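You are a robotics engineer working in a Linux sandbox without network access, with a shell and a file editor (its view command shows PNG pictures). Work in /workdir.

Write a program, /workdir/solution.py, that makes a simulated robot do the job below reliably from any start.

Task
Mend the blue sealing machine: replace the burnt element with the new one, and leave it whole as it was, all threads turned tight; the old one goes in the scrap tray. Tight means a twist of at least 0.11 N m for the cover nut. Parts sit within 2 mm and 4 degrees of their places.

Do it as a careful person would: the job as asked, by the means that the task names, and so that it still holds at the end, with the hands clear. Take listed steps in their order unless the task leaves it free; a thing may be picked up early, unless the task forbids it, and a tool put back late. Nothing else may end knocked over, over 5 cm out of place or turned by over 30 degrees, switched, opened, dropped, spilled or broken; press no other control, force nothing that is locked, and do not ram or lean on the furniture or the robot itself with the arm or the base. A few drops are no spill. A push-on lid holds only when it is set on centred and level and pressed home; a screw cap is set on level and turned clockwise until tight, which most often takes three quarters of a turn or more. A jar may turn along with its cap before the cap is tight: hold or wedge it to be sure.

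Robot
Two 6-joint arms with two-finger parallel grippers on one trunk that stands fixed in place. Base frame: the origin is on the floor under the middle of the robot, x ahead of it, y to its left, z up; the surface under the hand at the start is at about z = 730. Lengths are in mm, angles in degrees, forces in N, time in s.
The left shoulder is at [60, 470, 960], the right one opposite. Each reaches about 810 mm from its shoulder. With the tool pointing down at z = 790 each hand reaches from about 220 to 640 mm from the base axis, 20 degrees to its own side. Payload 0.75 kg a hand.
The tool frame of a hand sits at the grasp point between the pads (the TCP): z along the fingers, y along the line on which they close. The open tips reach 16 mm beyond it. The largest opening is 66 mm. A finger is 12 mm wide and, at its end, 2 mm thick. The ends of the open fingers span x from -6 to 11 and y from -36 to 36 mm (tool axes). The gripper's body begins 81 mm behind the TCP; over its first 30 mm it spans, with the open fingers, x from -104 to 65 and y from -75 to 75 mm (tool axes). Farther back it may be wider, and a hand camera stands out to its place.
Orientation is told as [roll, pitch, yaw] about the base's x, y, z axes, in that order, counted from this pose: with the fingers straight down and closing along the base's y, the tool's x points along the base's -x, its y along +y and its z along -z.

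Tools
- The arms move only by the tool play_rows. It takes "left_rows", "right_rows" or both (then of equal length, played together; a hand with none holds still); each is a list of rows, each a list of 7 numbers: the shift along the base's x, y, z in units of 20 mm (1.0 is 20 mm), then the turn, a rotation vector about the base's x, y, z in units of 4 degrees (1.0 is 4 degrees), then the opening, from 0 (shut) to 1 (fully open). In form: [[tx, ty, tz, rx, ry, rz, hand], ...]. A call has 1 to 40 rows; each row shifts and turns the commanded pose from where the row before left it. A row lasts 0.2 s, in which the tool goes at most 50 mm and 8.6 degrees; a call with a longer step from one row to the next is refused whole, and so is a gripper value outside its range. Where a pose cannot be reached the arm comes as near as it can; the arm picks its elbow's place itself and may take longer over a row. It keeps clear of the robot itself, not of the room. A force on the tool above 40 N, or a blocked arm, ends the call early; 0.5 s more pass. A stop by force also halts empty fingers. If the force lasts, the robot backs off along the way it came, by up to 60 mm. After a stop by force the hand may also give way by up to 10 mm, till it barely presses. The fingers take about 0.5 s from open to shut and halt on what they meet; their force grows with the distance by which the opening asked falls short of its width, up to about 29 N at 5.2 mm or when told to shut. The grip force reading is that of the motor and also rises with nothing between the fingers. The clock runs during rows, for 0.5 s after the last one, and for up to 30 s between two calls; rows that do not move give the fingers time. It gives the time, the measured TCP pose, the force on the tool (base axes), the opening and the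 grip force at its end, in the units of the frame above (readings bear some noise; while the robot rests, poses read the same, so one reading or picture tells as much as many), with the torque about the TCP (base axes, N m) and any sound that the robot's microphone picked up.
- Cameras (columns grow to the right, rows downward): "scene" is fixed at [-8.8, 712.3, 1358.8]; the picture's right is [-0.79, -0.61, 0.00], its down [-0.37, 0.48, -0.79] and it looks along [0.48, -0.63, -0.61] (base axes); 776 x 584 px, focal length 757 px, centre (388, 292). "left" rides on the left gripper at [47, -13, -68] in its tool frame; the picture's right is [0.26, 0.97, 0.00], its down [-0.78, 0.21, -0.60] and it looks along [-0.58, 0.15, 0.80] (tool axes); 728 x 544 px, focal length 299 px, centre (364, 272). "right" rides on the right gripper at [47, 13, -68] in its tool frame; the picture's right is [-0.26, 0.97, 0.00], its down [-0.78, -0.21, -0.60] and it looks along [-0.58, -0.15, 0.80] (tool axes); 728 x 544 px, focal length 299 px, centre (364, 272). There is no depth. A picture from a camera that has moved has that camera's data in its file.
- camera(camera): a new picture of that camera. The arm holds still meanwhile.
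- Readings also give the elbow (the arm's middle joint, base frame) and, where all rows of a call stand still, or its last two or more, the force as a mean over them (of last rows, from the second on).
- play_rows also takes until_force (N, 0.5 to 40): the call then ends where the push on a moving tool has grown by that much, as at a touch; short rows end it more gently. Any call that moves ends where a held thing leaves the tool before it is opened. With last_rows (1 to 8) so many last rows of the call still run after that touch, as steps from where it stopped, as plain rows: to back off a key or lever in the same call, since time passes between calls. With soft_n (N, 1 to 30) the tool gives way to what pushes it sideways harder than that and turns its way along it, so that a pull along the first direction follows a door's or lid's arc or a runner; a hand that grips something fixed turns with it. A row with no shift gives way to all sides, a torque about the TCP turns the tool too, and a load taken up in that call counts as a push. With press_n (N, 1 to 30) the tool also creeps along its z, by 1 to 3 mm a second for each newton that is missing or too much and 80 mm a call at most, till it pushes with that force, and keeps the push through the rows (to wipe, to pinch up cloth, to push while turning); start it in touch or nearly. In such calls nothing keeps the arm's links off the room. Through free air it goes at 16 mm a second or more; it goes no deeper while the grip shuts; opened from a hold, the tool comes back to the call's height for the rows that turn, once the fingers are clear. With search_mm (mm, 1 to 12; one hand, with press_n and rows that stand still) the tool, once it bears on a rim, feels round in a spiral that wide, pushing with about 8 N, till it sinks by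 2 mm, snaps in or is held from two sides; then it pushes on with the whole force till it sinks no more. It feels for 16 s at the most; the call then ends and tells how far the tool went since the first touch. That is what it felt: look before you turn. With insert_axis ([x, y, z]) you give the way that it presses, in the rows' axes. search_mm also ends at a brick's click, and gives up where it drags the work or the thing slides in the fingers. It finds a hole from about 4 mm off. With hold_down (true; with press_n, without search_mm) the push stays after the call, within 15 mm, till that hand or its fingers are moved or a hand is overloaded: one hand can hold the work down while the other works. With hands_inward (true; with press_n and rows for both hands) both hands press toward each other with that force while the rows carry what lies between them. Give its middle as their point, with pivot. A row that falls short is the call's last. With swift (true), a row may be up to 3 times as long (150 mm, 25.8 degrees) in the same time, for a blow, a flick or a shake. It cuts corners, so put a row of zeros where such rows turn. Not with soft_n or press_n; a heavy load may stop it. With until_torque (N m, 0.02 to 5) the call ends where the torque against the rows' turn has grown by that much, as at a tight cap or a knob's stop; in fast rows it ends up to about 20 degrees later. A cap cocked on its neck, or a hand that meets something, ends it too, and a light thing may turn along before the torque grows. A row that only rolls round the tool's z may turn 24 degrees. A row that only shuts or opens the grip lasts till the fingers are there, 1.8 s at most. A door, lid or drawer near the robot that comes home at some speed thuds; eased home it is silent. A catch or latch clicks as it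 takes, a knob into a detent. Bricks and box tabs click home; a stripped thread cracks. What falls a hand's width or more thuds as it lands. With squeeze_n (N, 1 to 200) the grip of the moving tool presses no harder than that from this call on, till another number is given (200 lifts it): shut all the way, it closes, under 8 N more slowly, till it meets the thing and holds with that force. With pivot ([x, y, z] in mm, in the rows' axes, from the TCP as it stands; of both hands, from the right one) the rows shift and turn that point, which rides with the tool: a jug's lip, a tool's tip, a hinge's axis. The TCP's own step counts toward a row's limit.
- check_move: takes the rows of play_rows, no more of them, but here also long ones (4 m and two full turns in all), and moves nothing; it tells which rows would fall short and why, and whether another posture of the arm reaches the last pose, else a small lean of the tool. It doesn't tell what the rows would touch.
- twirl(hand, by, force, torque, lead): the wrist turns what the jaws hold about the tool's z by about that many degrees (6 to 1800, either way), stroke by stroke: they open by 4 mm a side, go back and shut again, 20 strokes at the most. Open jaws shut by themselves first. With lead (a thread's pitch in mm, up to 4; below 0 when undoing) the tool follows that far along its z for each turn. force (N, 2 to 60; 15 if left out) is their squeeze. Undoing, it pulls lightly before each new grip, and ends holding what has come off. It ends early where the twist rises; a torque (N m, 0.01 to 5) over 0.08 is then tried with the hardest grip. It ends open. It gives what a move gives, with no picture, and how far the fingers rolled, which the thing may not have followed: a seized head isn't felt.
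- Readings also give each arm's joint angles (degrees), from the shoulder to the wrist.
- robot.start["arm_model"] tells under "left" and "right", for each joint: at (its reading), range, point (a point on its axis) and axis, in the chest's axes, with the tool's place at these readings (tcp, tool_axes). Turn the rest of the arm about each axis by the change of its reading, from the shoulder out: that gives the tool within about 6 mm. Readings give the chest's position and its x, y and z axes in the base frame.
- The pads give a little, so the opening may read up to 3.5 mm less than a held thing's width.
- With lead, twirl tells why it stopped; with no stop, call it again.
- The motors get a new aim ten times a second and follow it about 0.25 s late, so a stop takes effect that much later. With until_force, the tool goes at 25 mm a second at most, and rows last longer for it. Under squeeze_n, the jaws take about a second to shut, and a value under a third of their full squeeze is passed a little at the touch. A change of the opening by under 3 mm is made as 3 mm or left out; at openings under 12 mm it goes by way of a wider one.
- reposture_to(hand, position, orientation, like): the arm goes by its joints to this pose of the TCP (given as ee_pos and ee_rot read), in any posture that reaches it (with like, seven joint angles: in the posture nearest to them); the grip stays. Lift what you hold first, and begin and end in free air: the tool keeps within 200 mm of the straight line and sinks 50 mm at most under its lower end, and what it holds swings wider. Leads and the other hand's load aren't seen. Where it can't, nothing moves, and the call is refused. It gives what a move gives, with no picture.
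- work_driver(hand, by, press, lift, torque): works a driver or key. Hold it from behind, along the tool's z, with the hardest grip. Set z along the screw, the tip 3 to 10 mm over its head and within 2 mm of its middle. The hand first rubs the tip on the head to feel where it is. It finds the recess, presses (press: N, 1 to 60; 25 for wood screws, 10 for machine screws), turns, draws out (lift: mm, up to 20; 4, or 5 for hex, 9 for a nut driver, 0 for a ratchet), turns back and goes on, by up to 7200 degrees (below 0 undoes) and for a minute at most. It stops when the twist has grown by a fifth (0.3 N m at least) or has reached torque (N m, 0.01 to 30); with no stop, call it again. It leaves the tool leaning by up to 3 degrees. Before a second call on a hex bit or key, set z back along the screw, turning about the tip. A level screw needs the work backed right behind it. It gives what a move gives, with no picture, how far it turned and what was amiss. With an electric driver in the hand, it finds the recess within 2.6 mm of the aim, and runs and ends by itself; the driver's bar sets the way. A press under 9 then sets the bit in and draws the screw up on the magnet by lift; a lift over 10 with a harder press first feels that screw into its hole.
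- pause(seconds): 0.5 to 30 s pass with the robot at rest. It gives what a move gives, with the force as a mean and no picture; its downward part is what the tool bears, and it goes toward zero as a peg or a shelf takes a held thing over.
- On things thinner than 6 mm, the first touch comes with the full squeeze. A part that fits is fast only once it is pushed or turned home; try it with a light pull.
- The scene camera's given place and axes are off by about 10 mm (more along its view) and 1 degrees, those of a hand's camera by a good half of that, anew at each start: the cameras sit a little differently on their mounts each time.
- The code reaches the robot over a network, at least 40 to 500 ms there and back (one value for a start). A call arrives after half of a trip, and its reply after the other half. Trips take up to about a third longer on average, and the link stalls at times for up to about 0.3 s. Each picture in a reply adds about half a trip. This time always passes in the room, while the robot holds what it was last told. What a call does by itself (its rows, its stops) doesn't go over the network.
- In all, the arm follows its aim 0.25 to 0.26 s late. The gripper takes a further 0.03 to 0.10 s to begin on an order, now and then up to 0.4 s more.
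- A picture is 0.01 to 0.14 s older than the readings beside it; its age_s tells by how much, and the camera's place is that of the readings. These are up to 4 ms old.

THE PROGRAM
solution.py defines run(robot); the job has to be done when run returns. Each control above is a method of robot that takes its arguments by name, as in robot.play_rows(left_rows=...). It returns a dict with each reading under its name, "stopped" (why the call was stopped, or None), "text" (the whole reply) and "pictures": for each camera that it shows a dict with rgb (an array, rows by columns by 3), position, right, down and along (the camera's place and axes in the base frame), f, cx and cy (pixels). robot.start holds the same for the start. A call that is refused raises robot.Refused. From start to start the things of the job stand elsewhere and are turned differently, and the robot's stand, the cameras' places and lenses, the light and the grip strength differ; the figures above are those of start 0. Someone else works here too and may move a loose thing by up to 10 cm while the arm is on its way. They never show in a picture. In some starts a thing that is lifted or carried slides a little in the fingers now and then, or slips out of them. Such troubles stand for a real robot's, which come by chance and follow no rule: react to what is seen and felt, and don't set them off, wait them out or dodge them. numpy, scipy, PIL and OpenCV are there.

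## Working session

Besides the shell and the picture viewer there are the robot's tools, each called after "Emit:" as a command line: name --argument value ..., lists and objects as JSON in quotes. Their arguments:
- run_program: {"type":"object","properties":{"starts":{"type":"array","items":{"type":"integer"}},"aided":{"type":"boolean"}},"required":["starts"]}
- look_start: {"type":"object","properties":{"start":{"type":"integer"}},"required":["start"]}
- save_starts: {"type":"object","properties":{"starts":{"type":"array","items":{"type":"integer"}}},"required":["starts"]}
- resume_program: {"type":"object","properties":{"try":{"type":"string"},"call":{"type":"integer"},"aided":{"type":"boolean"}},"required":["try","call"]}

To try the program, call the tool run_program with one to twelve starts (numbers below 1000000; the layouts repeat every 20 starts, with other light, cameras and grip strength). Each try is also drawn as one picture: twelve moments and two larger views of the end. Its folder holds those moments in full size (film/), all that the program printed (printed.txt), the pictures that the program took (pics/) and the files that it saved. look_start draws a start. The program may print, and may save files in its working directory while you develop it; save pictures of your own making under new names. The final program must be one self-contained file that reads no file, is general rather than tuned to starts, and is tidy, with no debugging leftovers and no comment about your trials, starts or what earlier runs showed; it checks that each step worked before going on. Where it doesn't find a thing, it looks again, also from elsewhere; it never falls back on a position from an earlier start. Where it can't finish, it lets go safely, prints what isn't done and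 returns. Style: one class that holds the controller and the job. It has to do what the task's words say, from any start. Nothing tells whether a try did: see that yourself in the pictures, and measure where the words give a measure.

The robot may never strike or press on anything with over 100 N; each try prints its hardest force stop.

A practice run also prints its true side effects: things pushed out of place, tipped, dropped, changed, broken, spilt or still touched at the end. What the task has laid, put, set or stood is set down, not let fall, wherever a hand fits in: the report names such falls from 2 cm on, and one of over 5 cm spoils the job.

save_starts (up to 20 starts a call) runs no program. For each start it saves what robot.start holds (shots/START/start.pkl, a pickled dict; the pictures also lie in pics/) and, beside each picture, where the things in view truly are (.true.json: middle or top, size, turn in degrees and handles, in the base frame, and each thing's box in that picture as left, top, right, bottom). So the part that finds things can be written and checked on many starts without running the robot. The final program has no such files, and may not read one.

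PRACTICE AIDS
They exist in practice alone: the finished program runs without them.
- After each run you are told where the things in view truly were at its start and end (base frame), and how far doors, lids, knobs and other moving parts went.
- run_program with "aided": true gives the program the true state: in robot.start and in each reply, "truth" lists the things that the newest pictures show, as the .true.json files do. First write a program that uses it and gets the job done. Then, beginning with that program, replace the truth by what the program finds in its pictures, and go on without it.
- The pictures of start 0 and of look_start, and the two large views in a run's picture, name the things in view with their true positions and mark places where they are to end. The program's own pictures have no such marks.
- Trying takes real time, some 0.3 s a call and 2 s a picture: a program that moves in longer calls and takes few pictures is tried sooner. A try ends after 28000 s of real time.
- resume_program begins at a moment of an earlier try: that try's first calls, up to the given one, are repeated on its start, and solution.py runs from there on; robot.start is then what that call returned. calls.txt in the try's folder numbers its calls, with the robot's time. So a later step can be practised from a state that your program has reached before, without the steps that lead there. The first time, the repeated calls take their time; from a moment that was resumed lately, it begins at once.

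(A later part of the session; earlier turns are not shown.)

```bash
cd /workdir; awk '/checkpoint park_cap1/{f=1} f' runs/035_start50/log.txt | head -42 | cut -c1-230; grep -E "truth" runs/035_start50/log.txt | sed -E 's/.*(sealer\([^)]*\)).*/\1/' | tr '\n' ' '
```

```text
== checkpoint park_cap1 307 549.6
      . [308] t=552.2 p=[-140.03   65.29  144.22] yaw=-0.4 tilt=[-0.14 -0.67] F=[0.1, -0.5, -4.0] M=[-0.05, 0.06, 0.0] w=26.9 g=0.2 lag=[-0.12 -0.77 -0.72  0.28  0.31 -0.37]
      . [309] t=554.7 p=[-81.04  61.18 219.69] yaw=0.2 tilt=[-0.12  0.02] F=[-6.9, -7.0, -1.3] M=[0.07, -0.07, -0.12] w=66.0 g=0.1 lag=[-0.37  0.36 -0.47  0.18  0.25 -0.39]
look 68 [310] board:0.80/109[-0.02 -0.04 -0.03] sealer:0.80/109[-0.49 -0.23  0.35]
      . [311] t=558.1 p=[ 11.01  -0.53 145.29] yaw=-0.4 tilt=[ 0.01 -0.12] F=[-7.4, -4.4, 0.4] M=[-0.01, 0.15, -0.14] w=66.0 g=0.0 lag=[-0.3   0.32 -0.28  0.11 -0.14 -0.79]
look 69 [312] board:0.96/307[-0.03  0.01  0.19] sealer:0.96/307[-0.39 -0.47 -0.06]
      . [313] t=564.1 p=[  3.94 -85.05 114.16] yaw=-89.9 tilt=[0.2  0.12] F=[1.4, 1.9, 2.8] M=[-0.06, 0.08, 0.09] w=26.9 g=0.1 lag=[-0.3   0.11  1.44  0.26 -0.86 -0.06]
look 70 [314] board:0.93/150[0.06 0.12 0.05] sealer:0.93/150[-0.11  0.37 -0.19]
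      . [315] t=565.4 p=[ -0.71 -87.96  97.37] yaw=-89.9 tilt=[-0.36 -0.15] F=[2.4, 1.2, 3.7] M=[-0.07, 0.11, 0.12] w=26.9 g=0.0 lag=[-0.41  0.06  0.62  0.24 -0.39  0.26]
      . [316] t=566.6 p=[ -0.94 -89.51  96.63] yaw=-90.0 tilt=[ 0.03 -0.23] F=[8.5, 5.0, -1.8] M=[-0.02, 0.11, 0.02] w=26.9 g=0.0 lag=[-0.39 -1.01  0.05  0.3   0.27  0.09]
      . [317] t=567.7 p=[ -2.36 -89.82  98.6 ] yaw=-90.0 tilt=[-0.26 -0.24] F=[1.5, 0.1, -4.2] M=[0.01, -0.11, -0.08] w=26.9 g=0.0 lag=[-0.21 -0.73 -0.68  0.43  0.34 -0.66]
look 71 [318] board:0.95/140[-0.25 -0.06  0.04] sealer:0.95/140[ 0.1  -0.38  0.09]
      . [319] t=569.0 p=[  1.58 -88.63  87.87] yaw=-89.6 tilt=[ 0.43 -0.04] F=[-2.6, -2.6, 1.7] M=[-0.01, 0.12, -0.06] w=26.9 g=0.0 lag=[ 0.09  0.67 -0.51  0.2   0.19 -0.32]
      . [320] t=570.2 p=[ -0.35 -89.08  84.1 ] yaw=-90.1 tilt=[-0.16 -0.33] F=[0.1, -1.1, 3.3] M=[-0.08, 0.1, 0.09] w=26.9 g=0.0 lag=[ 0.1   0.43 -0.07  0.71  0.29 -0.04]
      . [321] t=571.4 p=[ -1.3  -87.13  84.14] yaw=-90.0 tilt=[-0.46  0.16] F=[1.4, 1.8, -4.7] M=[0.01, -0.09, -0.03] w=26.9 g=0.0 lag=[ 0.08 -0.9  -0.17  0.03  0.07 -0.39]
look 72 [322] board:0.92/138[0.02 0.02 0.15] sealer:0.92/138[ 0.29  0.27 -0.14]
      . [323] t=572.9 p=[ -0.63 -87.41  84.54] yaw=-89.7 tilt=[-0.07 -0.04] F=[4.3, 2.3, 0.2] M=[0.03, 0.16, -0.02] w=15.0 g=32.3 lag=[ 0.05 -0.78 -0.16  0.3   0.22 -0.38]
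      . [324] t=575.6 p=[ -7.3  -87.02  84.95] yaw=-89.7 tilt=[-1.66 -0.36] F=[6.1, 4.9, -13.7] M=[0.15, -0.24, -0.04] w=15.0 g=32.7 lag=[-0.29 -2.45 -1.37 -0.27  1.16 -0.25]
      . [325] t=577.4 p=[ -2.15 -87.68  85.21] yaw=-89.4 tilt=[-0.37 -0.35] F=[-2.4, -0.3, -6.0] M=[-0.09, 0.15, -0.06] w=15.0 g=33.3 lag=[-0.47 -1.24 -1.37 -0.08  0.43 -0.17]
      . [326] t=578.6 p=[ -1.48 -88.12  84.24] yaw=-89.4 tilt=[-0.07 -0.34] F=[2.1, 1.7, 0.9] M=[-0.06, 0.12, -0.01] w=15.0 g=32.7 lag=[ 0.03 -0.02 -0.19  0.15  0.48 -0.04]
      . [327] t=580.4 p=[ -1.58 -88.11  84.04] yaw=-89.4 tilt=[-0.07 -0.34] F=[2.5, 2.7, 0.6] M=[-0.02, -0.04, -0.03] w=26.9 g=0.0 lag=[ 0.03 -0.03 -0.22  0.15  0.52 -0.05]
      . [328] t=582.4 p=[ -5.55 -89.76 103.21] yaw=-89.3 tilt=[-0.95 -0.69] F=[-1.3, -1.1, -4.1] M=[0.08, -0.07, 0.0] w=26.9 g=0.1 lag=[-0.04 -0.78 -0.77  0.04  0.13 -0.03]
== MISHAP park ('cap 2',) RuntimeError('the cap 2 does not come free') pick <- park <- wrapped
   truth new(315,-50,756;-90;0) cover(343,-543,746;-85;0) cap(276,-107,748;-85;0) cap(425,-250,815;-85;0) nut(352,-94,748;147;0) nut(274,-150,748;116;0) old(418,-163,805;-85;0) sealer(414,-163,794;-85;0) tray(310,-330,751;-90;0)
== checkpoint mishap1 328 582.4
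      . [329] t=583.5 p=[ -3.99 -88.97 103.15] yaw=-89.4 tilt=[-0.55 -0.48] F=[3.1, 1.8, 0.3] M=[-0.08, 0.08, -0.03] w=26.9 g=0.1 lag=[ 0.   -0.03  0.05 -0.02  0.43 -0.07]
      . [330] t=585.7 p=[ -5.01 -90.55 141.94] yaw=-89.4 tilt=[-0.82 -0.95] F=[-1.3, -1.1, -5.6] M=[0.1, -0.05, 0.04] w=26.9 g=0.1 lag=[-0.11 -0.9  -0.61  0.27  0.5  -0.2 ]
      . [331] t=591.1 p=[-80.66  59.47 219.59] yaw=0.1 tilt=[-0.36  0.05] F=[-5.2, -7.9, -2.1] M=[0.09, -0.04, -0.11] w=66.0 g=0.0 lag=[ 0.33  0.41 -0.7  -0.03  0.37 -0.16]
look 73 [332] board:0.81/108[-0.3  -0.07 -0.01] sealer:0.81/108[-0.76 -0.65 -0.11]
      . [333] t=594.3 p=[  9.57   0.86 145.66] yaw=0.1 tilt=[0.02 0.1 ] F=[-6.9, -5.0, 1.2] M=[-0.05, 0.11, -0.1] w=66.0 g=0.1 lag=[-0.19  0.48 -0.54 -0.31  0.21 -0.37]
look 74 [334] board:0.96/308[0.05 0.03 0.24] sealer:0.96/308[-0.62 -0.25 -0.03]
      . [335] t=600.3 p=[  0.03 -86.25 110.9 ] yaw=-89.9 tilt=[0.24 0.21] F=[1.8, 1.4, 3.6] M=[-0.12, 0.07, 0.04] w=26.9 g=0.1 lag=[-0.15  0.52  0.06  0.07  0.56  0.12]
look 75 [336] board:0.93/152[ 0.12 -0.01 -0.01] sealer:0.93/152[ 0.47  0.01 -0.11]
      . [337] t=601.6 p=[  0.   -89.02  99.48] yaw=-90.1 tilt=[-0.11 -0.49] F=[-1.3, -0.7, 2.0] M=[0.08, -0.04, 0.05] w=26.9 g=0.1 lag=[-0.25  0.36  0.3   0.17 -0.22  0.04]
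      . [338] t=602.8 p=[  0.67 -87.97  99.69] yaw=-90.2 tilt=[ 0.09 -0.19] F=[7.4, 4.7, -2.4] M=[-0.1, 0.04, -0.01] w=26.9 g=0.0 lag=[-0.31 -0.91  0.45  0.44 -0.24 -0.78]
look 76 [339] board:0.92/142[ 0.1  -0.01  0.03] sealer:0.92/142[-0.18  0.13 -0.03]
      . [340] t=604.1 p=[ -1.12 -87.32  84.93] yaw=-90.1 tilt=[0.02 0.24] F=[0.8, 1.4, 4.0] M=[-0.06, 0.03, -0.07] w=26.9 g=0.0 lag=[-0.36  0.5   0.1   0.19  0.17 -0.59]
      . [341] t=605.2 p=[ -1.77 -89.49  84.31] yaw=-89.8 tilt=[-0.38 -0.37] F=[-5.2, -3.7, 0.7] M=[0.13, -0.1, 0.03] w=26.9 g=0.1 lag=[-0.37  0.39 -0.45  0.15 -0.03 -0.09]
      . [342] t=606.4 p=[ -0.36 -87.87  86.05] yaw=-90.5 tilt=[0.12 0.05] F=[0.8, -1.0, -4.1] M=[-0.07, -0.03, 0.11] w=26.9 g=0.0 lag=[-0.41 -0.68 -0.64  0.46  0.14 -0.3 ]
look 77 [343] board:0.92/137[ 0.27 -0.01 -0.01] sealer:0.92/137[ 0.5  -0.08 -0.09]
      . [344] t=607.9 p=[ -0.16 -87.63  85.7 ] yaw=-90.4 tilt=[0.18 0.15] F=[4.4, 1.3, -0.8] M=[-0.02, 0.13, 0.13] w=15.0 g=33.3 lag=[-0.38 -0.71 -0.54  0.39  0.29 -0.24]
      . [345] t=610.9 p=[ -7.36 -87.96  87.31] yaw=-90.3 tilt=[-1.71 -0.46] F=[1.4, 3.2, -14.8] M=[0.22, -0.22, -0.04] w=15.0 g=32.8 lag=[-0.64 -2.37 -1.16 -0.04  0.51 -0.13]
sealer(426,-160,794;-90;0) sealer(426,-160,794;-90;0) sealer(426,-160,794;-90;0) sealer(415,-162,794;-85;0) sealer(415,-162,794;-85;0) sealer(415,-162,794;-85;0) sealer(414,-162,794;-85;0) sealer(414,-163,794;-85;0) sealer(413,-164,794;-85;0) sealer(411,-165,794;-86;0) sealer(410,-167,794;-87;0) sealer(409,-168,794;-87;0) sealer(408,-169,794;-88;0) 
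```

```bash
cd /workdir; awk '/checkpoint fit_cap1/{f=1} f' runs/035_start47/log.txt | head -56 | cut -c1-230
```

```text
== checkpoint fit_cap1 426 785.6
      . [427] t=788.7 p=[-57.74 -11.21 151.63] yaw=0.0 tilt=[1.01 0.55] F=[7.1, 6.2, -1.3] M=[-0.04, 0.13, 0.04] w=65.9 g=0.0 lag=[ 0.66  0.06  0.53 -0.21 -0.06  0.76]
look 96 [428] board:0.87/296[ 0.01 -0.1  -0.07] sealer:0.86/271[ 0.12 -0.23 -0.14] cap 2:0.98/25[0.38 0.14 0.01]
      . [429] t=791.9 p=[-69.26  -7.69  51.04] yaw=-0.4 tilt=[0.97 0.79] F=[1.7, 0.7, 3.1] M=[-0.04, 0.09, -0.01] w=27.1 g=0.1 lag=[ 0.14  1.61  0.2  -0.23  0.15  0.24]
look 97 [430] board:0.26/172[-1.67  0.25  0.22] sealer:0.32/132[ 5.18 -1.32 -1.04] cap 2:0.00/40[0. 0. 0.]
== MISHAP fit ('cap 2',) RuntimeError('the cap 2 is not where it was') approach <- pick <- fit <- wrapped
   truth new(417,-161,805;-84;0) cover(342,-543,746;-84;0) cap(409,-73,815;-84;0) cap(317,-127,748;-1;0) nut(351,-90,748;131;0) nut(274,-162,748;145;0) old(310,-328,746;-89;0) sealer(413,-161,794;-84;0) tray(310,-330,751;-90;0)
== checkpoint mishap1 430 791.9
      . [431] t=793.6 p=[-70.62  -6.8   50.83] yaw=-0.5 tilt=[0.73 0.89] F=[0.9, 1.3, -3.6] M=[0.07, -0.13, -0.06] w=27.1 g=0.0 lag=[-0.03 -0.   -0.04 -0.49 -0.06  0.22]
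      . [432] t=797.5 p=[-70.9   -7.84 145.14] yaw=-0.5 tilt=[0.82 0.72] F=[0.2, 0.8, -4.9] M=[0.08, -0.03, -0.02] w=27.1 g=0.0 lag=[ 0.06 -0.51 -0.53 -0.27  0.13  0.24]
      . [433] t=799.4 p=[-59.62  -9.1  146.06] yaw=0.2 tilt=[0.05 0.01] F=[-5.2, -4.6, -0.2] M=[0.0, 0.02, -0.12] w=65.9 g=0.1 lag=[-0.09  0.54 -0.14 -0.3  -0.12 -0.09]
look 98 [434] board:0.68/299[ 0.02 -0.08 -0.02] sealer:0.86/274[ 0.19 -0.52 -0.21] cap 2:0.00/25[0. 0. 0.]
spot 99 [434] cap 2 in board of 2 0.89 [-112.77   32.35    2.12] yaw -0.0 tilt 0.0
look 100 [434] board:0.87/305[ 0.04 -0.11  0.01] sealer:0.86/274[ 0.14 -0.54 -0.24] cap 2:0.93/32[-0.02  0.43  0.05]
      . [435] t=803.5 p=[-94.49  43.23  44.43] yaw=-0.2 tilt=[0.44 0.13] F=[1.5, 1.9, 1.9] M=[-0.13, 0.02, 0.0] w=27.1 g=0.1 lag=[ 0.05  0.7   0.17 -0.09  0.22  0.06]
look 101 [436] board:0.55/155[0.54 0.37 0.06] sealer:0.45/114[ 0.74 -1.03 -1.16] cap 2:0.85/41[-0.51  0.09 -0.01]
      . [437] t=805.1 p=[-97.2   44.37  33.32] yaw=0.3 tilt=[-0.01  0.22] F=[0.4, 1.8, 2.8] M=[-0.08, 0.02, -0.07] w=27.1 g=0.1 lag=[-0.28  0.73  0.18 -0.21  0.1  -0.07]
      . [438] t=806.3 p=[-96.97  42.81  32.  ] yaw=0.3 tilt=[-0.   -0.08] F=[0.7, 2.5, 1.4] M=[-0.02, 0.07, 0.04] w=27.1 g=0.1 lag=[-0.28  0.62  0.12 -0.42  0.34  0.72]
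look 102 [439] board:0.86/104[0.61 0.44 0.05] sealer:0.83/61[ 1.3  -1.01 -1.22] cap 2:0.89/43[ 0.03  0.02 -0.02]
      . [440] t=807.9 p=[-95.58  44.69  27.57] yaw=-0.4 tilt=[0.5  0.51] F=[-3.3, -3.9, 18.7] M=[-0.04, 0.28, 0.2] w=26.0 g=0.1 lag=[-0.3   1.94  0.01  0.06 -0.27  0.19]
      . [441] t=809.2 p=[-94.01  46.97  27.49] yaw=-0.3 tilt=[0.4  0.83] F=[-10.0, -13.1, 28.5] M=[0.24, 0.18, 0.05] w=25.6 g=0.1 lag=[-0.24  1.76 -0.08 -0.31 -0.74 -0.16]
   [442] stopped in row 3 (right hand): the force on the tool passed its limit at 40 N (the readings are from after the stop); the commanded pose is now the measured one
      . [442] t=810.5 p=[-93.72  47.02  27.58] yaw=-0.2 tilt=[0.5  0.73] F=[-0.2, -2.3, 1.2] M=[0.12, 0.02, 0.02] w=26.9 g=0.2 lag=[0.   0.68 0.5  0.   0.   0.  ]
== MISHAP fit ('cap 2',) RuntimeError('a move was stopped in row 3 (right hand): the force on the tool passed its limit at 40 N (the readings are from after the stop); the commanded pose is now the measured one') move <- settle <-
   truth new(417,-161,805;-84;0) cover(342,-543,746;-84;0) cap(409,-73,815;-84;0) cap(317,-127,748;-1;0) nut(351,-90,748;131;0) nut(274,-162,748;145;0) old(310,-328,746;-89;0) sealer(413,-161,794;-84;0) tray(310,-330,751;-90;0)
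== checkpoint mishap2 442 810.5
      . [443] t=811.8 p=[-93.3   47.88  27.98] yaw=-0.3 tilt=[0.6  0.92] F=[-1.6, -1.9, -3.0] M=[-0.08, 0.0, 0.0] w=27.1 g=0.0 lag=[-0.01  0.03  0.05 -0.08  0.14 -0.05]
      . [444] t=816.2 p=[-90.98  52.33 148.94] yaw=0.0 tilt=[1.2  1.68] F=[0.0, -0.3, -4.7] M=[0.07, -0.03, 0.02] w=27.1 g=0.1 lag=[-0.27 -0.58  0.37 -0.3   0.32  0.52]
      . [445] t=818.1 p=[-83.88  45.2  148.77] yaw=0.1 tilt=[0.41 0.44] F=[-6.2, -6.3, -0.2] M=[0.1, -0.01, -0.03] w=65.9 g=0.1 lag=[-0.16  0.73  0.33 -0.3   0.17 -0.11]
look 103 [446] board:0.86/297[-1.21 -0.36  0.14] sealer:0.78/272[ 0.79 -0.2  -0.59] cap 2:1.00/25[0.17 0.14 0.03]
      . [447] t=821.4 p=[-92.02  46.99  47.13] yaw=-0.4 tilt=[0.67 0.57] F=[0.9, 1.7, 2.7] M=[-0.1, 0.07, -0.09] w=27.1 g=0.1 lag=[-0.02  0.72  1.16 -0.14  0.16  0.12]
look 104 [448] board:0.56/153[0.53 0.38 0.06] sealer:0.47/112[ 0.45 -1.01 -1.25] cap 2:0.80/41[-0.39  0.16 -0.01]
      . [449] t=823.0 p=[-95.94  42.77  32.24] yaw=-0.0 tilt=[-0.2   0.22] F=[-2.3, -0.6, 2.6] M=[0.01, -0.06, -0.05] w=27.1 g=0.0 lag=[ 0.04  0.63  0.55 -0.21  0.21  0.24]
      . [450] t=824.3 p=[-95.96  41.23  32.71] yaw=-0.0 tilt=[-0.1  -0.18] F=[5.5, 6.8, -4.9] M=[0.1, 0.0, 0.05] w=27.1 g=0.0 lag=[ 0.46 -0.57  0.45 -0.23  0.2   0.72]
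      . [451] t=825.5 p=[-97.95  44.8   33.65] yaw=-0.8 tilt=[-0.22  0.39] F=[1.5, 2.8, -4.2] M=[-0.11, 0.04, -0.03] w=27.1 g=0.1 lag=[ 0.41 -0.46 -0.21 -0.39  0.17  0.19]
look 105 [452] board:0.74/121[0.43 0.45 0.04] sealer:0.65/79[ 1.03 -1.06 -1.35] cap 2:0.91/43[ 0.24 -0.18 -0.03]
      . [453] t=827.1 p=[-95.25  45.77  27.78] yaw=0.6 tilt=[0.49 0.65] F=[-3.9, -5.1, 16.3] M=[0.05, 0.18, -0.04] w=26.7 g=0.1 lag=[ 0.02  1.9   0.5  -0.49 -0.29  0.45]
      . [454] t=828.4 p=[-95.09  46.13  27.67] yaw=0.3 tilt=[0.59 0.74] F=[-3.5, -2.8, 26.8] M=[0.07, 0.42, 0.28] w=25.8 g=0.0 lag=[-0.05  2.01  0.49 -0.53 -0.5   0.95]
   [455] stopped in row 3 (right hand): the force on the tool passed its limit at 40 N (the readings are from after the stop); the commanded pose is now the measured one
      . [455] t=829.7 p=[-95.35  45.97  27.87] yaw=-0.4 tilt=[0.48 0.51] F=[-1.6, -1.6, 2.3] M=[0.14, 0.05, 0.01] w=26.7 g=0.1 lag=[0.   0.68 0.5  0.   0.   0.  ]
== MISHAP fit ('cap 2',) RuntimeError('a move was stopped in row 3 (right hand): the force on the tool passed its limit at 40 N (the readings are from after the stop); the commanded pose is now the measured one') move <- settle <-
   truth new(417,-161,805;-84;0) cover(342,-543,746;-84;0) cap(409,-73,815;-84;0) cap(317,-127,748;-1;0) nut(351,-90,748;131;0) nut(274,-162,748;145;0) old(310,-328,746;-89;0) sealer(413,-161,794;-84;0) tray(310,-330,751;-90;0)
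== checkpoint mishap3 455 829.7
      . [456] t=831.0 p=[-94.98  46.52  28.06] yaw=-0.4 tilt=[0.58 0.61] F=[-0.1, 0.1, -3.0] M=[-0.12, 0.01, -0.05] w=27.1 g=0.0 lag=[-0.02  0.    0.05  0.01  0.09 -0.02]
      . [457] t=835.4 p=[-92.94  49.81 149.32] yaw=-0.1 tilt=[1.28 1.36] F=[0.0, 0.4, -4.6] M=[0.1, -0.01, -0.01] w=27.1 g=0.2 lag=[-0.23 -0.33  0.04 -0.13  0.44  0.34]
      . [458] t=837.3 p=[-84.88  45.7  148.18] yaw=-0.0 tilt=[0.4  0.53] F=[-5.6, -6.7, -0.7] M=[0.07, -0.1, -0.07] w=65.9 g=0.2 lag=[-0.22  0.79  0.1   0.07  0.5  -0.38]
look 106 [459] board:0.87/294[-1.82 -0.29  0.12] sealer:0.80/269[ 0.92 -0.13 -0.38] cap 2:1.00/25[ 0.02 -0.19  0.03]
      . [460] t=840.6 p=[-91.88  44.5   48.49] yaw=-0.6 tilt=[0.74 0.29] F=[0.0, -0.1, 2.6] M=[-0.04, 0.05, 0.09] w=27.1 g=0.1 lag=[ 0.16  1.09  0.91  0.23 -0.06 -0.28]
look 107 [461] board:0.56/152[0.52 0.39 0.05] sealer:0.46/111[ 0.8  -0.91 -1.19] cap 2:0.83/41[-0.01  0.46 -0.01]
      . [462] t=842.1 p=[-96.37  43.76  34.01] yaw=-0.2 tilt=[0.17 0.09] F=[1.0, 0.9, 1.7] M=[-0.16, 0.02, -0.07] w=27.1 g=0.1 lag=[ 0.19  1.02  0.48  0.35  0.02 -0.73]
look 108 [463] board:0.66/133[0.67 0.44 0.03] sealer:0.54/91[ 0.86 -1.   -1.25] cap 2:0.92/42[-0.26 -0.22 -0.03]
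      . [464] t=843.7 p=[-95.96  44.87  27.68] yaw=0.5 tilt=[0.28 0.55] F=[-1.9, -4.4, 20.7] M=[-0.01, 0.17, 0.0] w=25.8 g=0.1 lag=[ 0.25  2.04  0.48  0.12 -0.59  0.12]
      . [465] t=845.0 p=[-94.72  46.5   27.46] yaw=0.0 tilt=[0.58 0.93] F=[-8.5, -14.8, 29.8] M=[0.43, 0.22, 0.15] w=25.6 g=0.1 lag=[ 0.29  1.96 -0.12 -0.43 -0.39  0.49]
   [466] stopped in row 3 (right hand): the force on the tool passed its limit at 40 N (the readings are from after the stop); the commanded pose is now the measured one
      . [466] t=846.1 p=[-95.    46.2   27.63] yaw=0.1 tilt=[0.68 0.63] F=[-0.2, -2.8, 3.1] M=[0.17, 0.08, -0.02] w=26.7 g=0.2 lag=[0.   0.68 0.5  0.   0.   0.  ]
== MISHAP fit ('cap 2',) RuntimeError('a move was stopped in row 3 (right hand): the force on the tool passed its limit at 40 N (the readings are from after the stop); the commanded pose is now the measured one') move <- settle <-
```

```bash
cd /workdir; python3 dev/lk.py 3 0.7 035_start47:98,101,102 035_start50:72,69,70; for s in 40 41 42 43 44 45 46 47 48 49 50 58; do for c in park_cover park_cap1; do awk "/checkpoint $c/{f=1} f" runs/035_start$s/log.txt | grep -E "^      \." | grep -m2 -E "w=1[45]\.[0-9] g=[123]" | sed -E 's/.*p=(\[[^]]*\]).*tilt=(\[[^]]*\]) F=(\[[^]]*\]).*/\1 F\3/' | tr '\n' ' '; echo " $s $c"; done; done
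```

```text
[-0.23 88.11 85.56] F[0.5, -0.5, 5.6] [ -1.49  88.99 100.71] F[0.7, -0.1, -4.2]  40 park_cover
[ -0.13 -89.74  86.79] F[-0.9, 1.0, 0.1] [ -0.55 -90.09 101.46] F[1.0, -0.5, -4.4]  40 park_cap1
[-0.2  87.76 85.33] F[-0.3, -0.3, 5.2] [ -0.82  88.37 102.01] F[0.1, 0.9, -5.1]  41 park_cover
[ -0.48 -88.81  86.24] F[1.0, -2.0, 0.0] [ -0.72 -88.03 101.91] F[-0.1, -0.6, -5.0]  41 park_cap1
[ 0.45 87.77 86.02] F[2.6, -0.5, 7.6] [ -1.32  89.12 100.2 ] F[0.4, 1.5, -5.3]  42 park_cover
[ -0.04 -86.67  85.39] F[1.0, -1.8, -0.9] [ -1.15 -85.5   99.44] F[1.0, 0.8, -4.4]  42 park_cap1
[-0.13 87.97 85.01] F[2.5, -1.6, 4.7] [ -0.51  87.51 100.06] F[0.5, 1.1, -4.9]  43 park_cover
[ -0.1  -88.1   84.36] F[1.9, -3.4, 0.2] [ -0.08 -88.08  99.39] F[-0.4, -0.5, -4.2]  43 park_cap1
[-0.91 87.93 85.4 ] F[3.3, -3.3, 0.5] [ -0.65  88.65 100.89] F[-0.3, 0.2, -5.1]  44 park_cover
[  0.03 -87.69  86.12] F[0.5, -0.6, 3.3] [ -0.66 -87.62  96.89] F[0.7, 0.0, -4.9]  44 park_cap1
[-0.3  88.12 85.07] F[-0.6, 1.7, 3.4] [ -0.65  88.22 101.57] F[0.9, 0.2, -4.5]  45 park_cover
[ -0.12 -88.06  85.12] F[-2.0, 1.6, 2.8] [  0.36 -87.62  99.11] F[-0.5, -0.4, -4.4]  45 park_cap1
[-0.27 87.37 85.81] F[6.8, -4.4, 0.2] [ -1.06  88.46 102.16] F[0.6, -0.8, -5.0]  46 park_cover
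[  0.45 -89.18  85.75] F[2.1, -3.0, 0.2] [  0.5  -89.01  99.67] F[1.1, -0.4, -5.1]  46 park_cap1
[-0.64 87.79 86.43] F[0.7, -0.2, 3.2] [-2.02 86.97 96.64] F[1.0, 1.1, -4.0]  47 park_cover
[  0.15 -88.43  85.68] F[0.7, -0.5, 4.0] [ -2.28 -89.64  99.64] F[-0.4, 0.7, -5.0]  47 park_cap1
[ 0.82 88.19 86.27] F[-0.8, -0.7, -0.1] [ 1.81 89.62 97.84] F[0.6, -0.1, -4.8]  48 park_cover
[  0.03 -88.83  84.68] F[10.2, 5.5, 0.0] [ -2.56 -90.05  99.95] F[0.1, -0.5, -6.0]  48 park_cap1
[-0.06 87.74 86.83] F[1.6, -2.6, 0.1] [ -0.43  89.39 101.93] F[0.5, -0.5, -4.1]  49 park_cover
[  0.37 -88.25  85.58] F[-2.6, 1.3, 1.1] [  1.28 -88.23 100.42] F[0.1, 0.5, -4.3]  49 park_cap1
[-2.29 87.56 83.38] F[3.1, 3.0, 0.5] [-3.69 86.37 99.96] F[0.0, -1.1, -4.9]  50 park_cover
[ -0.63 -87.41  84.54] F[4.3, 2.3, 0.2] [ -7.3  -87.02  84.95] F[6.1, 4.9, -13.7]  50 park_cap1
[-1.08 87.91 84.75] F[7.9, 10.3, 0.7] [-3.69 85.42 93.99] F[-0.6, 0.4, -6.2]  58 park_cover
[ -0.03 -89.43  85.33] F[0.6, -0.5, 0.9] [ -0.28 -89.55 101.26] F[-0.5, -0.2, -5.3]  58 park_cap1
```

View /tmp/a.png

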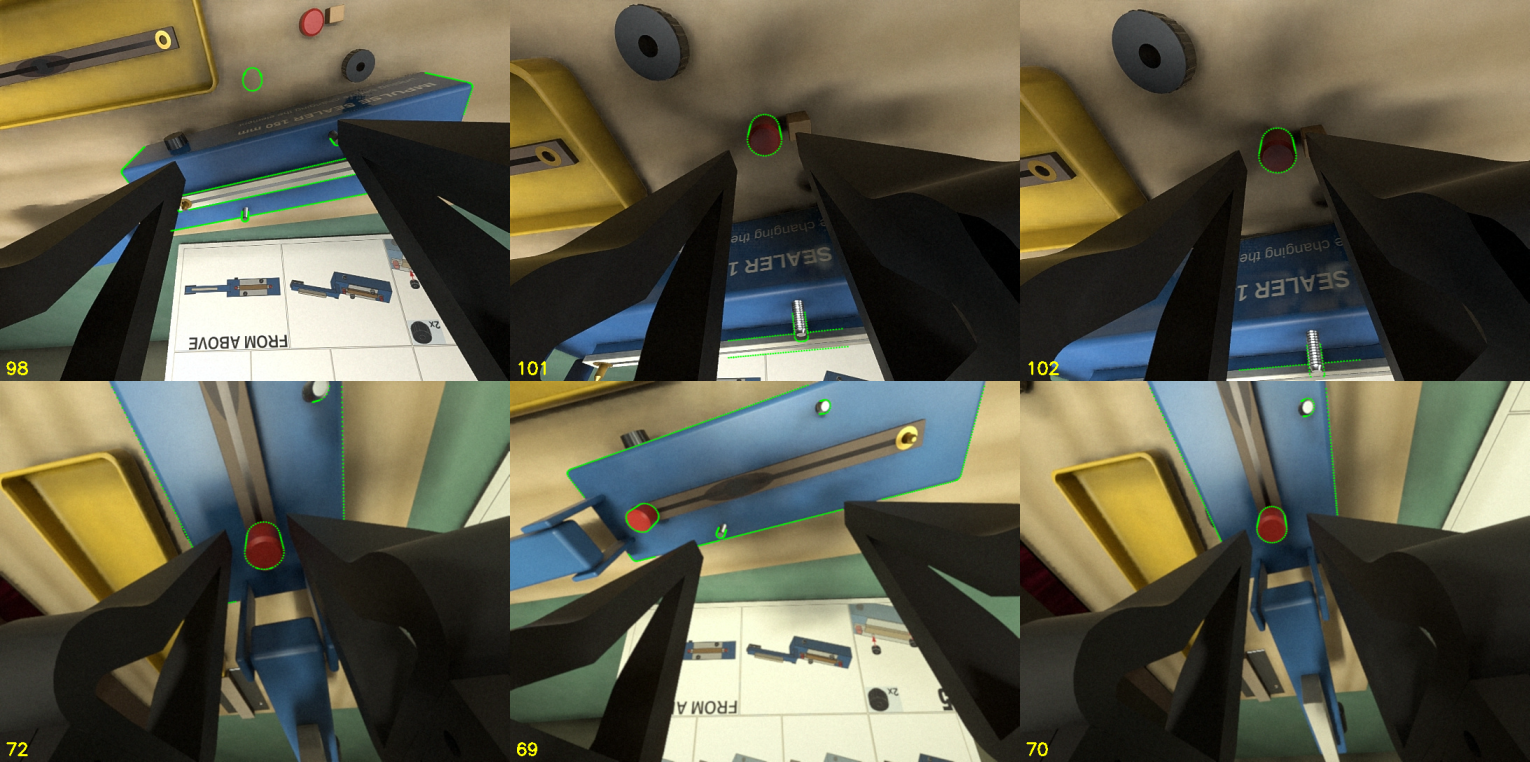

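```bash
cd /workdir; awk '/checkpoint locate_new/{f=1} /checkpoint park_nut1/{f=0} f' runs/035_start50/log.txt | sed -E 's/ M=\[[^]]*\]//; s/board:[^s]*//; s/ lag=.*//' | cut -c1-170 | head -64
```

```text
== checkpoint locate_newelement 27 70.7
      . [28] t=77.5 p=[-79.49  64.41 220.09] yaw=0.5 tilt=[0.09 0.04] F=[0.4, 1.8, -3.5] w=66.0 g=0.1
look 19 [29] sealer:0.85/192[0.12 0.25 0.  ]
      . [30] t=81.0 p=[ 14.31   1.72 150.69] yaw=-0.1 tilt=[0.68 1.09] F=[-3.1, -2.1, 1.6] w=66.0 g=0.1
look 20 [31] sealer:0.96/438[-0.02 -0.6  -0.02]
      . [32] t=84.0 p=[-25.35  42.14 103.18] yaw=-0.1 tilt=[0.25 0.56] F=[0.2, -0.9, 3.2] w=29.9 g=0.1
      . [33] t=85.2 p=[-25.44  42.03 102.96] yaw=-0.1 tilt=[0.15 0.46] F=[-0.9, -0.9, 3.1] w=29.9 g=0.0
look 21 [34] sealer:0.75/195[-0.82 -0.28 -0.42] nut 1:0.81/72[0.49 0.53]
   rise 0.53 [[402.0, -118.0, 807.0, -90.0, 0], [458.0, -202.0, 807.0, -90.0, 0]] [[426.0, -160.0, 794.0, -90.0, 0]]
      . [35] t=88.0 p=[-26.37  39.47  82.34] yaw=-35.6 tilt=[ 0.42 -0.63] F=[-0.4, -1.2, 1.6] w=29.9 g=0.1
      . [36] t=89.3 p=[-26.29  40.49  82.25] yaw=-35.6 tilt=[ 0.54 -0.47] F=[4.9, 4.4, 5.7] w=20.7 g=33.7
      . [37] t=90.5 p=[-26.39  40.61  82.26] yaw=-35.6 tilt=[ 0.7  -0.58] F=[-0.4, -0.9, -0.9] w=20.7 g=33.3
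      . [38] t=93.9 p=[-26.74  43.26  82.43] yaw=34.1 tilt=[0.43 0.35] F=[-0.5, 0.0, -4.2] w=20.7 g=32.9
      . [39] t=95.2 p=[-26.83  43.23  82.5 ] yaw=34.1 tilt=[0.18 0.54] F=[-0.1, -1.7, -5.2] w=20.7 g=33.5
      . [40] t=97.2 p=[-26.85  43.82  82.5 ] yaw=34.0 tilt=[0.16 0.76] F=[2.2, 2.9, -0.4] w=26.5 g=0.0
   wrench 70 False [ 1.92 -0.67 22.95]
      . [41] t=99.8 p=[-25.81  41.38  89.47] yaw=0.2 tilt=[0.6  0.03] F=[-0.6, -2.1, -4.6] w=26.5 g=0.1
      . [42] t=101.4 p=[-25.81  41.48  89.57] yaw=0.2 tilt=[0.6  0.03] F=[1.2, 2.2, 0.4] w=29.6 g=0.0
      . [43] t=103.5 p=[-24.03  42.87  95.93] yaw=-122.5 tilt=[ 1.08 -0.87] F=[-0.9, -1.0, -0.3] w=29.6 g=0.0
      . [44] t=104.7 p=[-27.24  44.76  95.91] yaw=-122.3 tilt=[ 0.07 -0.25] F=[7.3, 7.7, -2.9] w=29.6 g=0.1
      . [45] t=105.9 p=[-30.22  42.06  97.42] yaw=-122.2 tilt=[ 0.12 -0.16] F=[7.7, 8.7, -2.5] w=29.6 g=0.1
      . [46] t=107.0 p=[-28.63  42.66  97.54] yaw=-122.0 tilt=[0.25 0.22] F=[-4.8, -3.7, 0.1] w=29.6 g=0.0
      . [47] t=108.2 p=[-28.71  41.02  87.81] yaw=-122.8 tilt=[0.07 0.35] F=[1.5, 1.2, 2.1] w=29.6 g=0.2
      . [48] t=110.3 p=[-29.21  41.21  86.79] yaw=-122.8 tilt=[-0.06  0.32] F=[-3.9, -2.3, 3.3] w=21.1 g=8.5
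      . [49] t=111.5 p=[-29.41  41.12  86.4 ] yaw=-122.8 tilt=[-0.01  0.41] F=[4.0, 4.0, 5.5] w=21.1 g=9.3
      . [50] t=115.6 p=[-29.51  41.55  86.61] yaw=-149.4 tilt=[0.14 0.02] F=[2.9, 3.7, 3.7] w=21.1 g=9.0
      . [51] t=116.8 p=[-29.61  41.54  86.6 ] yaw=-149.4 tilt=[ 0.06 -0.03] F=[-2.2, -0.7, -2.5] w=21.1 g=8.6
      . [52] t=118.1 p=[-29.3   40.86  86.71] yaw=-149.5 tilt=[ 0.16 -0.2 ] F=[-1.7, -1.6, -0.6] w=30.3 g=0.1
      . [53] t=121.1 p=[-29.42  43.01  89.36] yaw=0.5 tilt=[-0.2   0.11] F=[4.2, 4.8, 0.6] w=30.3 g=0.1
look 22 [54] sealer:0.70/177[-1.39 -0.44  0.41] nut 1:0.72/74[0.33 1.12]
   rise 1.65 [[400.0, -119.0, 809.0, -51.0, 0], [457.0, -202.0, 807.0, -89.0, 0]] [[424.0, -161.0, 794.0, -89.0, 0]]
      . [55] t=123.5 p=[-26.12  43.03  87.94] yaw=-122.6 tilt=[0.38 0.28] F=[4.2, 2.9, -0.7] w=30.3 g=0.0
      . [56] t=124.6 p=[-29.59  39.82  84.78] yaw=-122.8 tilt=[-0.03 -0.16] F=[8.5, 7.6, -2.2] w=30.3 g=0.1
      . [57] t=125.8 p=[-30.67  38.8   85.04] yaw=-122.8 tilt=[-0.42 -0.39] F=[-1.0, -0.9, -4.4] w=30.3 g=0.1
      . [58] t=127.0 p=[-28.    41.51  88.2 ] yaw=-122.6 tilt=[-0.01  0.05] F=[-1.2, -0.7, -4.4] w=30.3 g=0.0
      . [59] t=128.7 p=[-27.9   41.61  88.5 ] yaw=-122.3 tilt=[-0.01  0.04] F=[-1.0, -2.0, 0.3] w=21.1 g=7.5
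      . [60] t=129.9 p=[-27.8   41.62  88.41] yaw=-122.3 tilt=[ 0.08 -0.01] F=[1.2, 1.6, 5.8] w=21.1 g=7.0
      . [61] t=134.1 p=[-28.11  42.07  86.73] yaw=-148.9 tilt=[ 0.4  -0.24] F=[3.4, 4.0, 3.1] w=21.1 g=7.6
      . [62] t=135.2 p=[-28.1   42.07  86.63] yaw=-148.8 tilt=[ 0.4  -0.24] F=[3.8, 5.3, 0.7] w=21.1 g=7.6
      . [63] t=136.8 p=[-28.31  42.46  86.63] yaw=-148.9 tilt=[ 0.35 -0.15] F=[2.5, 3.3, -0.2] w=30.3 g=0.0
      . [64] t=139.8 p=[-28.61  43.43  88.99] yaw=0.6 tilt=[ 0.05 -0.09] F=[2.1, -0.1, 0.7] w=30.3 g=0.0
look 23 [65] sealer:0.68/177[-0.1   0.02 -0.05] nut 1:0.69/75[0.21 0.88]
   rise 2.53 [[400.0, -119.0, 809.0, -78.0, 0], [457.0, -202.0, 807.0, -89.0, 0]] [[424.0, -161.0, 794.0, -89.0, 0]]
      . [66] t=142.1 p=[-26.79  42.62  87.8 ] yaw=-122.4 tilt=[ 0.58 -0.17] F=[1.2, 1.8, 0.3] w=30.3 g=0.1
      . [67] t=143.3 p=[-29.86  40.3   85.34] yaw=-122.3 tilt=[ 0.14 -0.49] F=[8.1, 9.1, -1.7] w=30.3 g=0.2
      . [68] t=144.5 p=[-29.67  40.66  87.43] yaw=-122.7 tilt=[-0.04 -0.02] F=[2.4, 3.2, -4.1] w=30.3 g=0.0
      . [69] t=146.2 p=[-28.48  40.63  88.53] yaw=-122.7 tilt=[-0.07  0.47] F=[0.9, 2.4, -0.4] w=21.4 g=8.3
      . [70] t=147.4 p=[-28.38  40.54  88.16] yaw=-122.8 tilt=[0.12 0.59] F=[6.4, 6.1, 3.5] w=21.4 g=8.7
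      . [71] t=151.6 p=[-29.69  41.78  87.54] yaw=-148.6 tilt=[0.11 0.27] F=[0.5, 3.6, 1.4] w=21.1 g=7.4
      . [72] t=152.7 p=[-29.78  41.77  87.53] yaw=-148.8 tilt=[0.03 0.22] F=[-1.8, -1.9, -0.1] w=21.1 g=7.3
      . [73] t=154.1 p=[-29.58  40.98  87.45] yaw=-148.7 tilt=[0.13 0.05] F=[-0.5, -0.7, -0.6] w=30.3 g=0.1
      . [74] t=157.1 p=[-30.88  41.93  90.07] yaw=0.5 tilt=[-0.42  0.01] F=[-2.7, -3.2, 0.5] w=30.3 g=0.0
look 24 [75] sealer:0.71/183[-1.87  0.02  0.86] nut 1:0.77/75[0.34 1.12]
   rise 3.65 [[398.0, -119.0, 810.0, -118.0, 0], [456.0, -202.0, 807.0, -89.0, 0]] [[422.0, -161.0, 794.0, -89.0, 0]]
      . [76] t=159.5 p=[-25.74  43.53  88.23] yaw=-123.3 tilt=[0.25 0.51] F=[5.2, 5.4, 0.0] w=30.3 g=0.1
      . [77] t=160.6 p=[-28.96  39.26  85.68] yaw=-123.5 tilt=[-0.24 -0.23] F=[7.2, 6.9, -3.4] w=30.3 g=0.1
      . [78] t=161.8 p=[-27.87  39.98  88.24] yaw=-123.0 tilt=[0.28 0.01] F=[4.2, 3.6, -3.9] w=30.3 g=0.1
      . [79] t=163.8 p=[-28.27  40.99  88.74] yaw=-122.8 tilt=[0.25 0.15] F=[-0.1, -0.1, -1.6] w=21.4 g=9.1
      . [80] t=164.9 p=[-28.07  40.9   88.46] yaw=-122.8 tilt=[0.44 0.26] F=[5.8, 5.3, 4.6] w=21.4 g=8.6
      . [81] t=169.1 p=[-27.86  42.01  88.77] yaw=-149.0 tilt=[0.52 0.17] F=[5.5, 6.4, 5.4] w=21.1 g=8.0
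      . [82] t=170.3 p=[-27.86  42.01  88.77] yaw=-149.0 tilt=[0.52 0.17] F=[0.8, 0.9, -0.7] w=21.1 g=8.8
      . [83] t=171.7 p=[-27.47  41.52  88.78] yaw=-148.9 tilt=[ 0.62 -0.01] F=[0.9, 1.3, -0.3] w=30.3 g=0.1
      . [84] t=174.6 p=[-29.35  41.48  90.69] yaw=0.7 tilt=[-0.12 -0.16] F=[-4.3, -4.1, 0.3] w=30.3 g=0.0
look 25 [85] sealer:0.73/181[-0.13 -0.28  0.14] nut 1:0.83/75[0.39 0.63]
```

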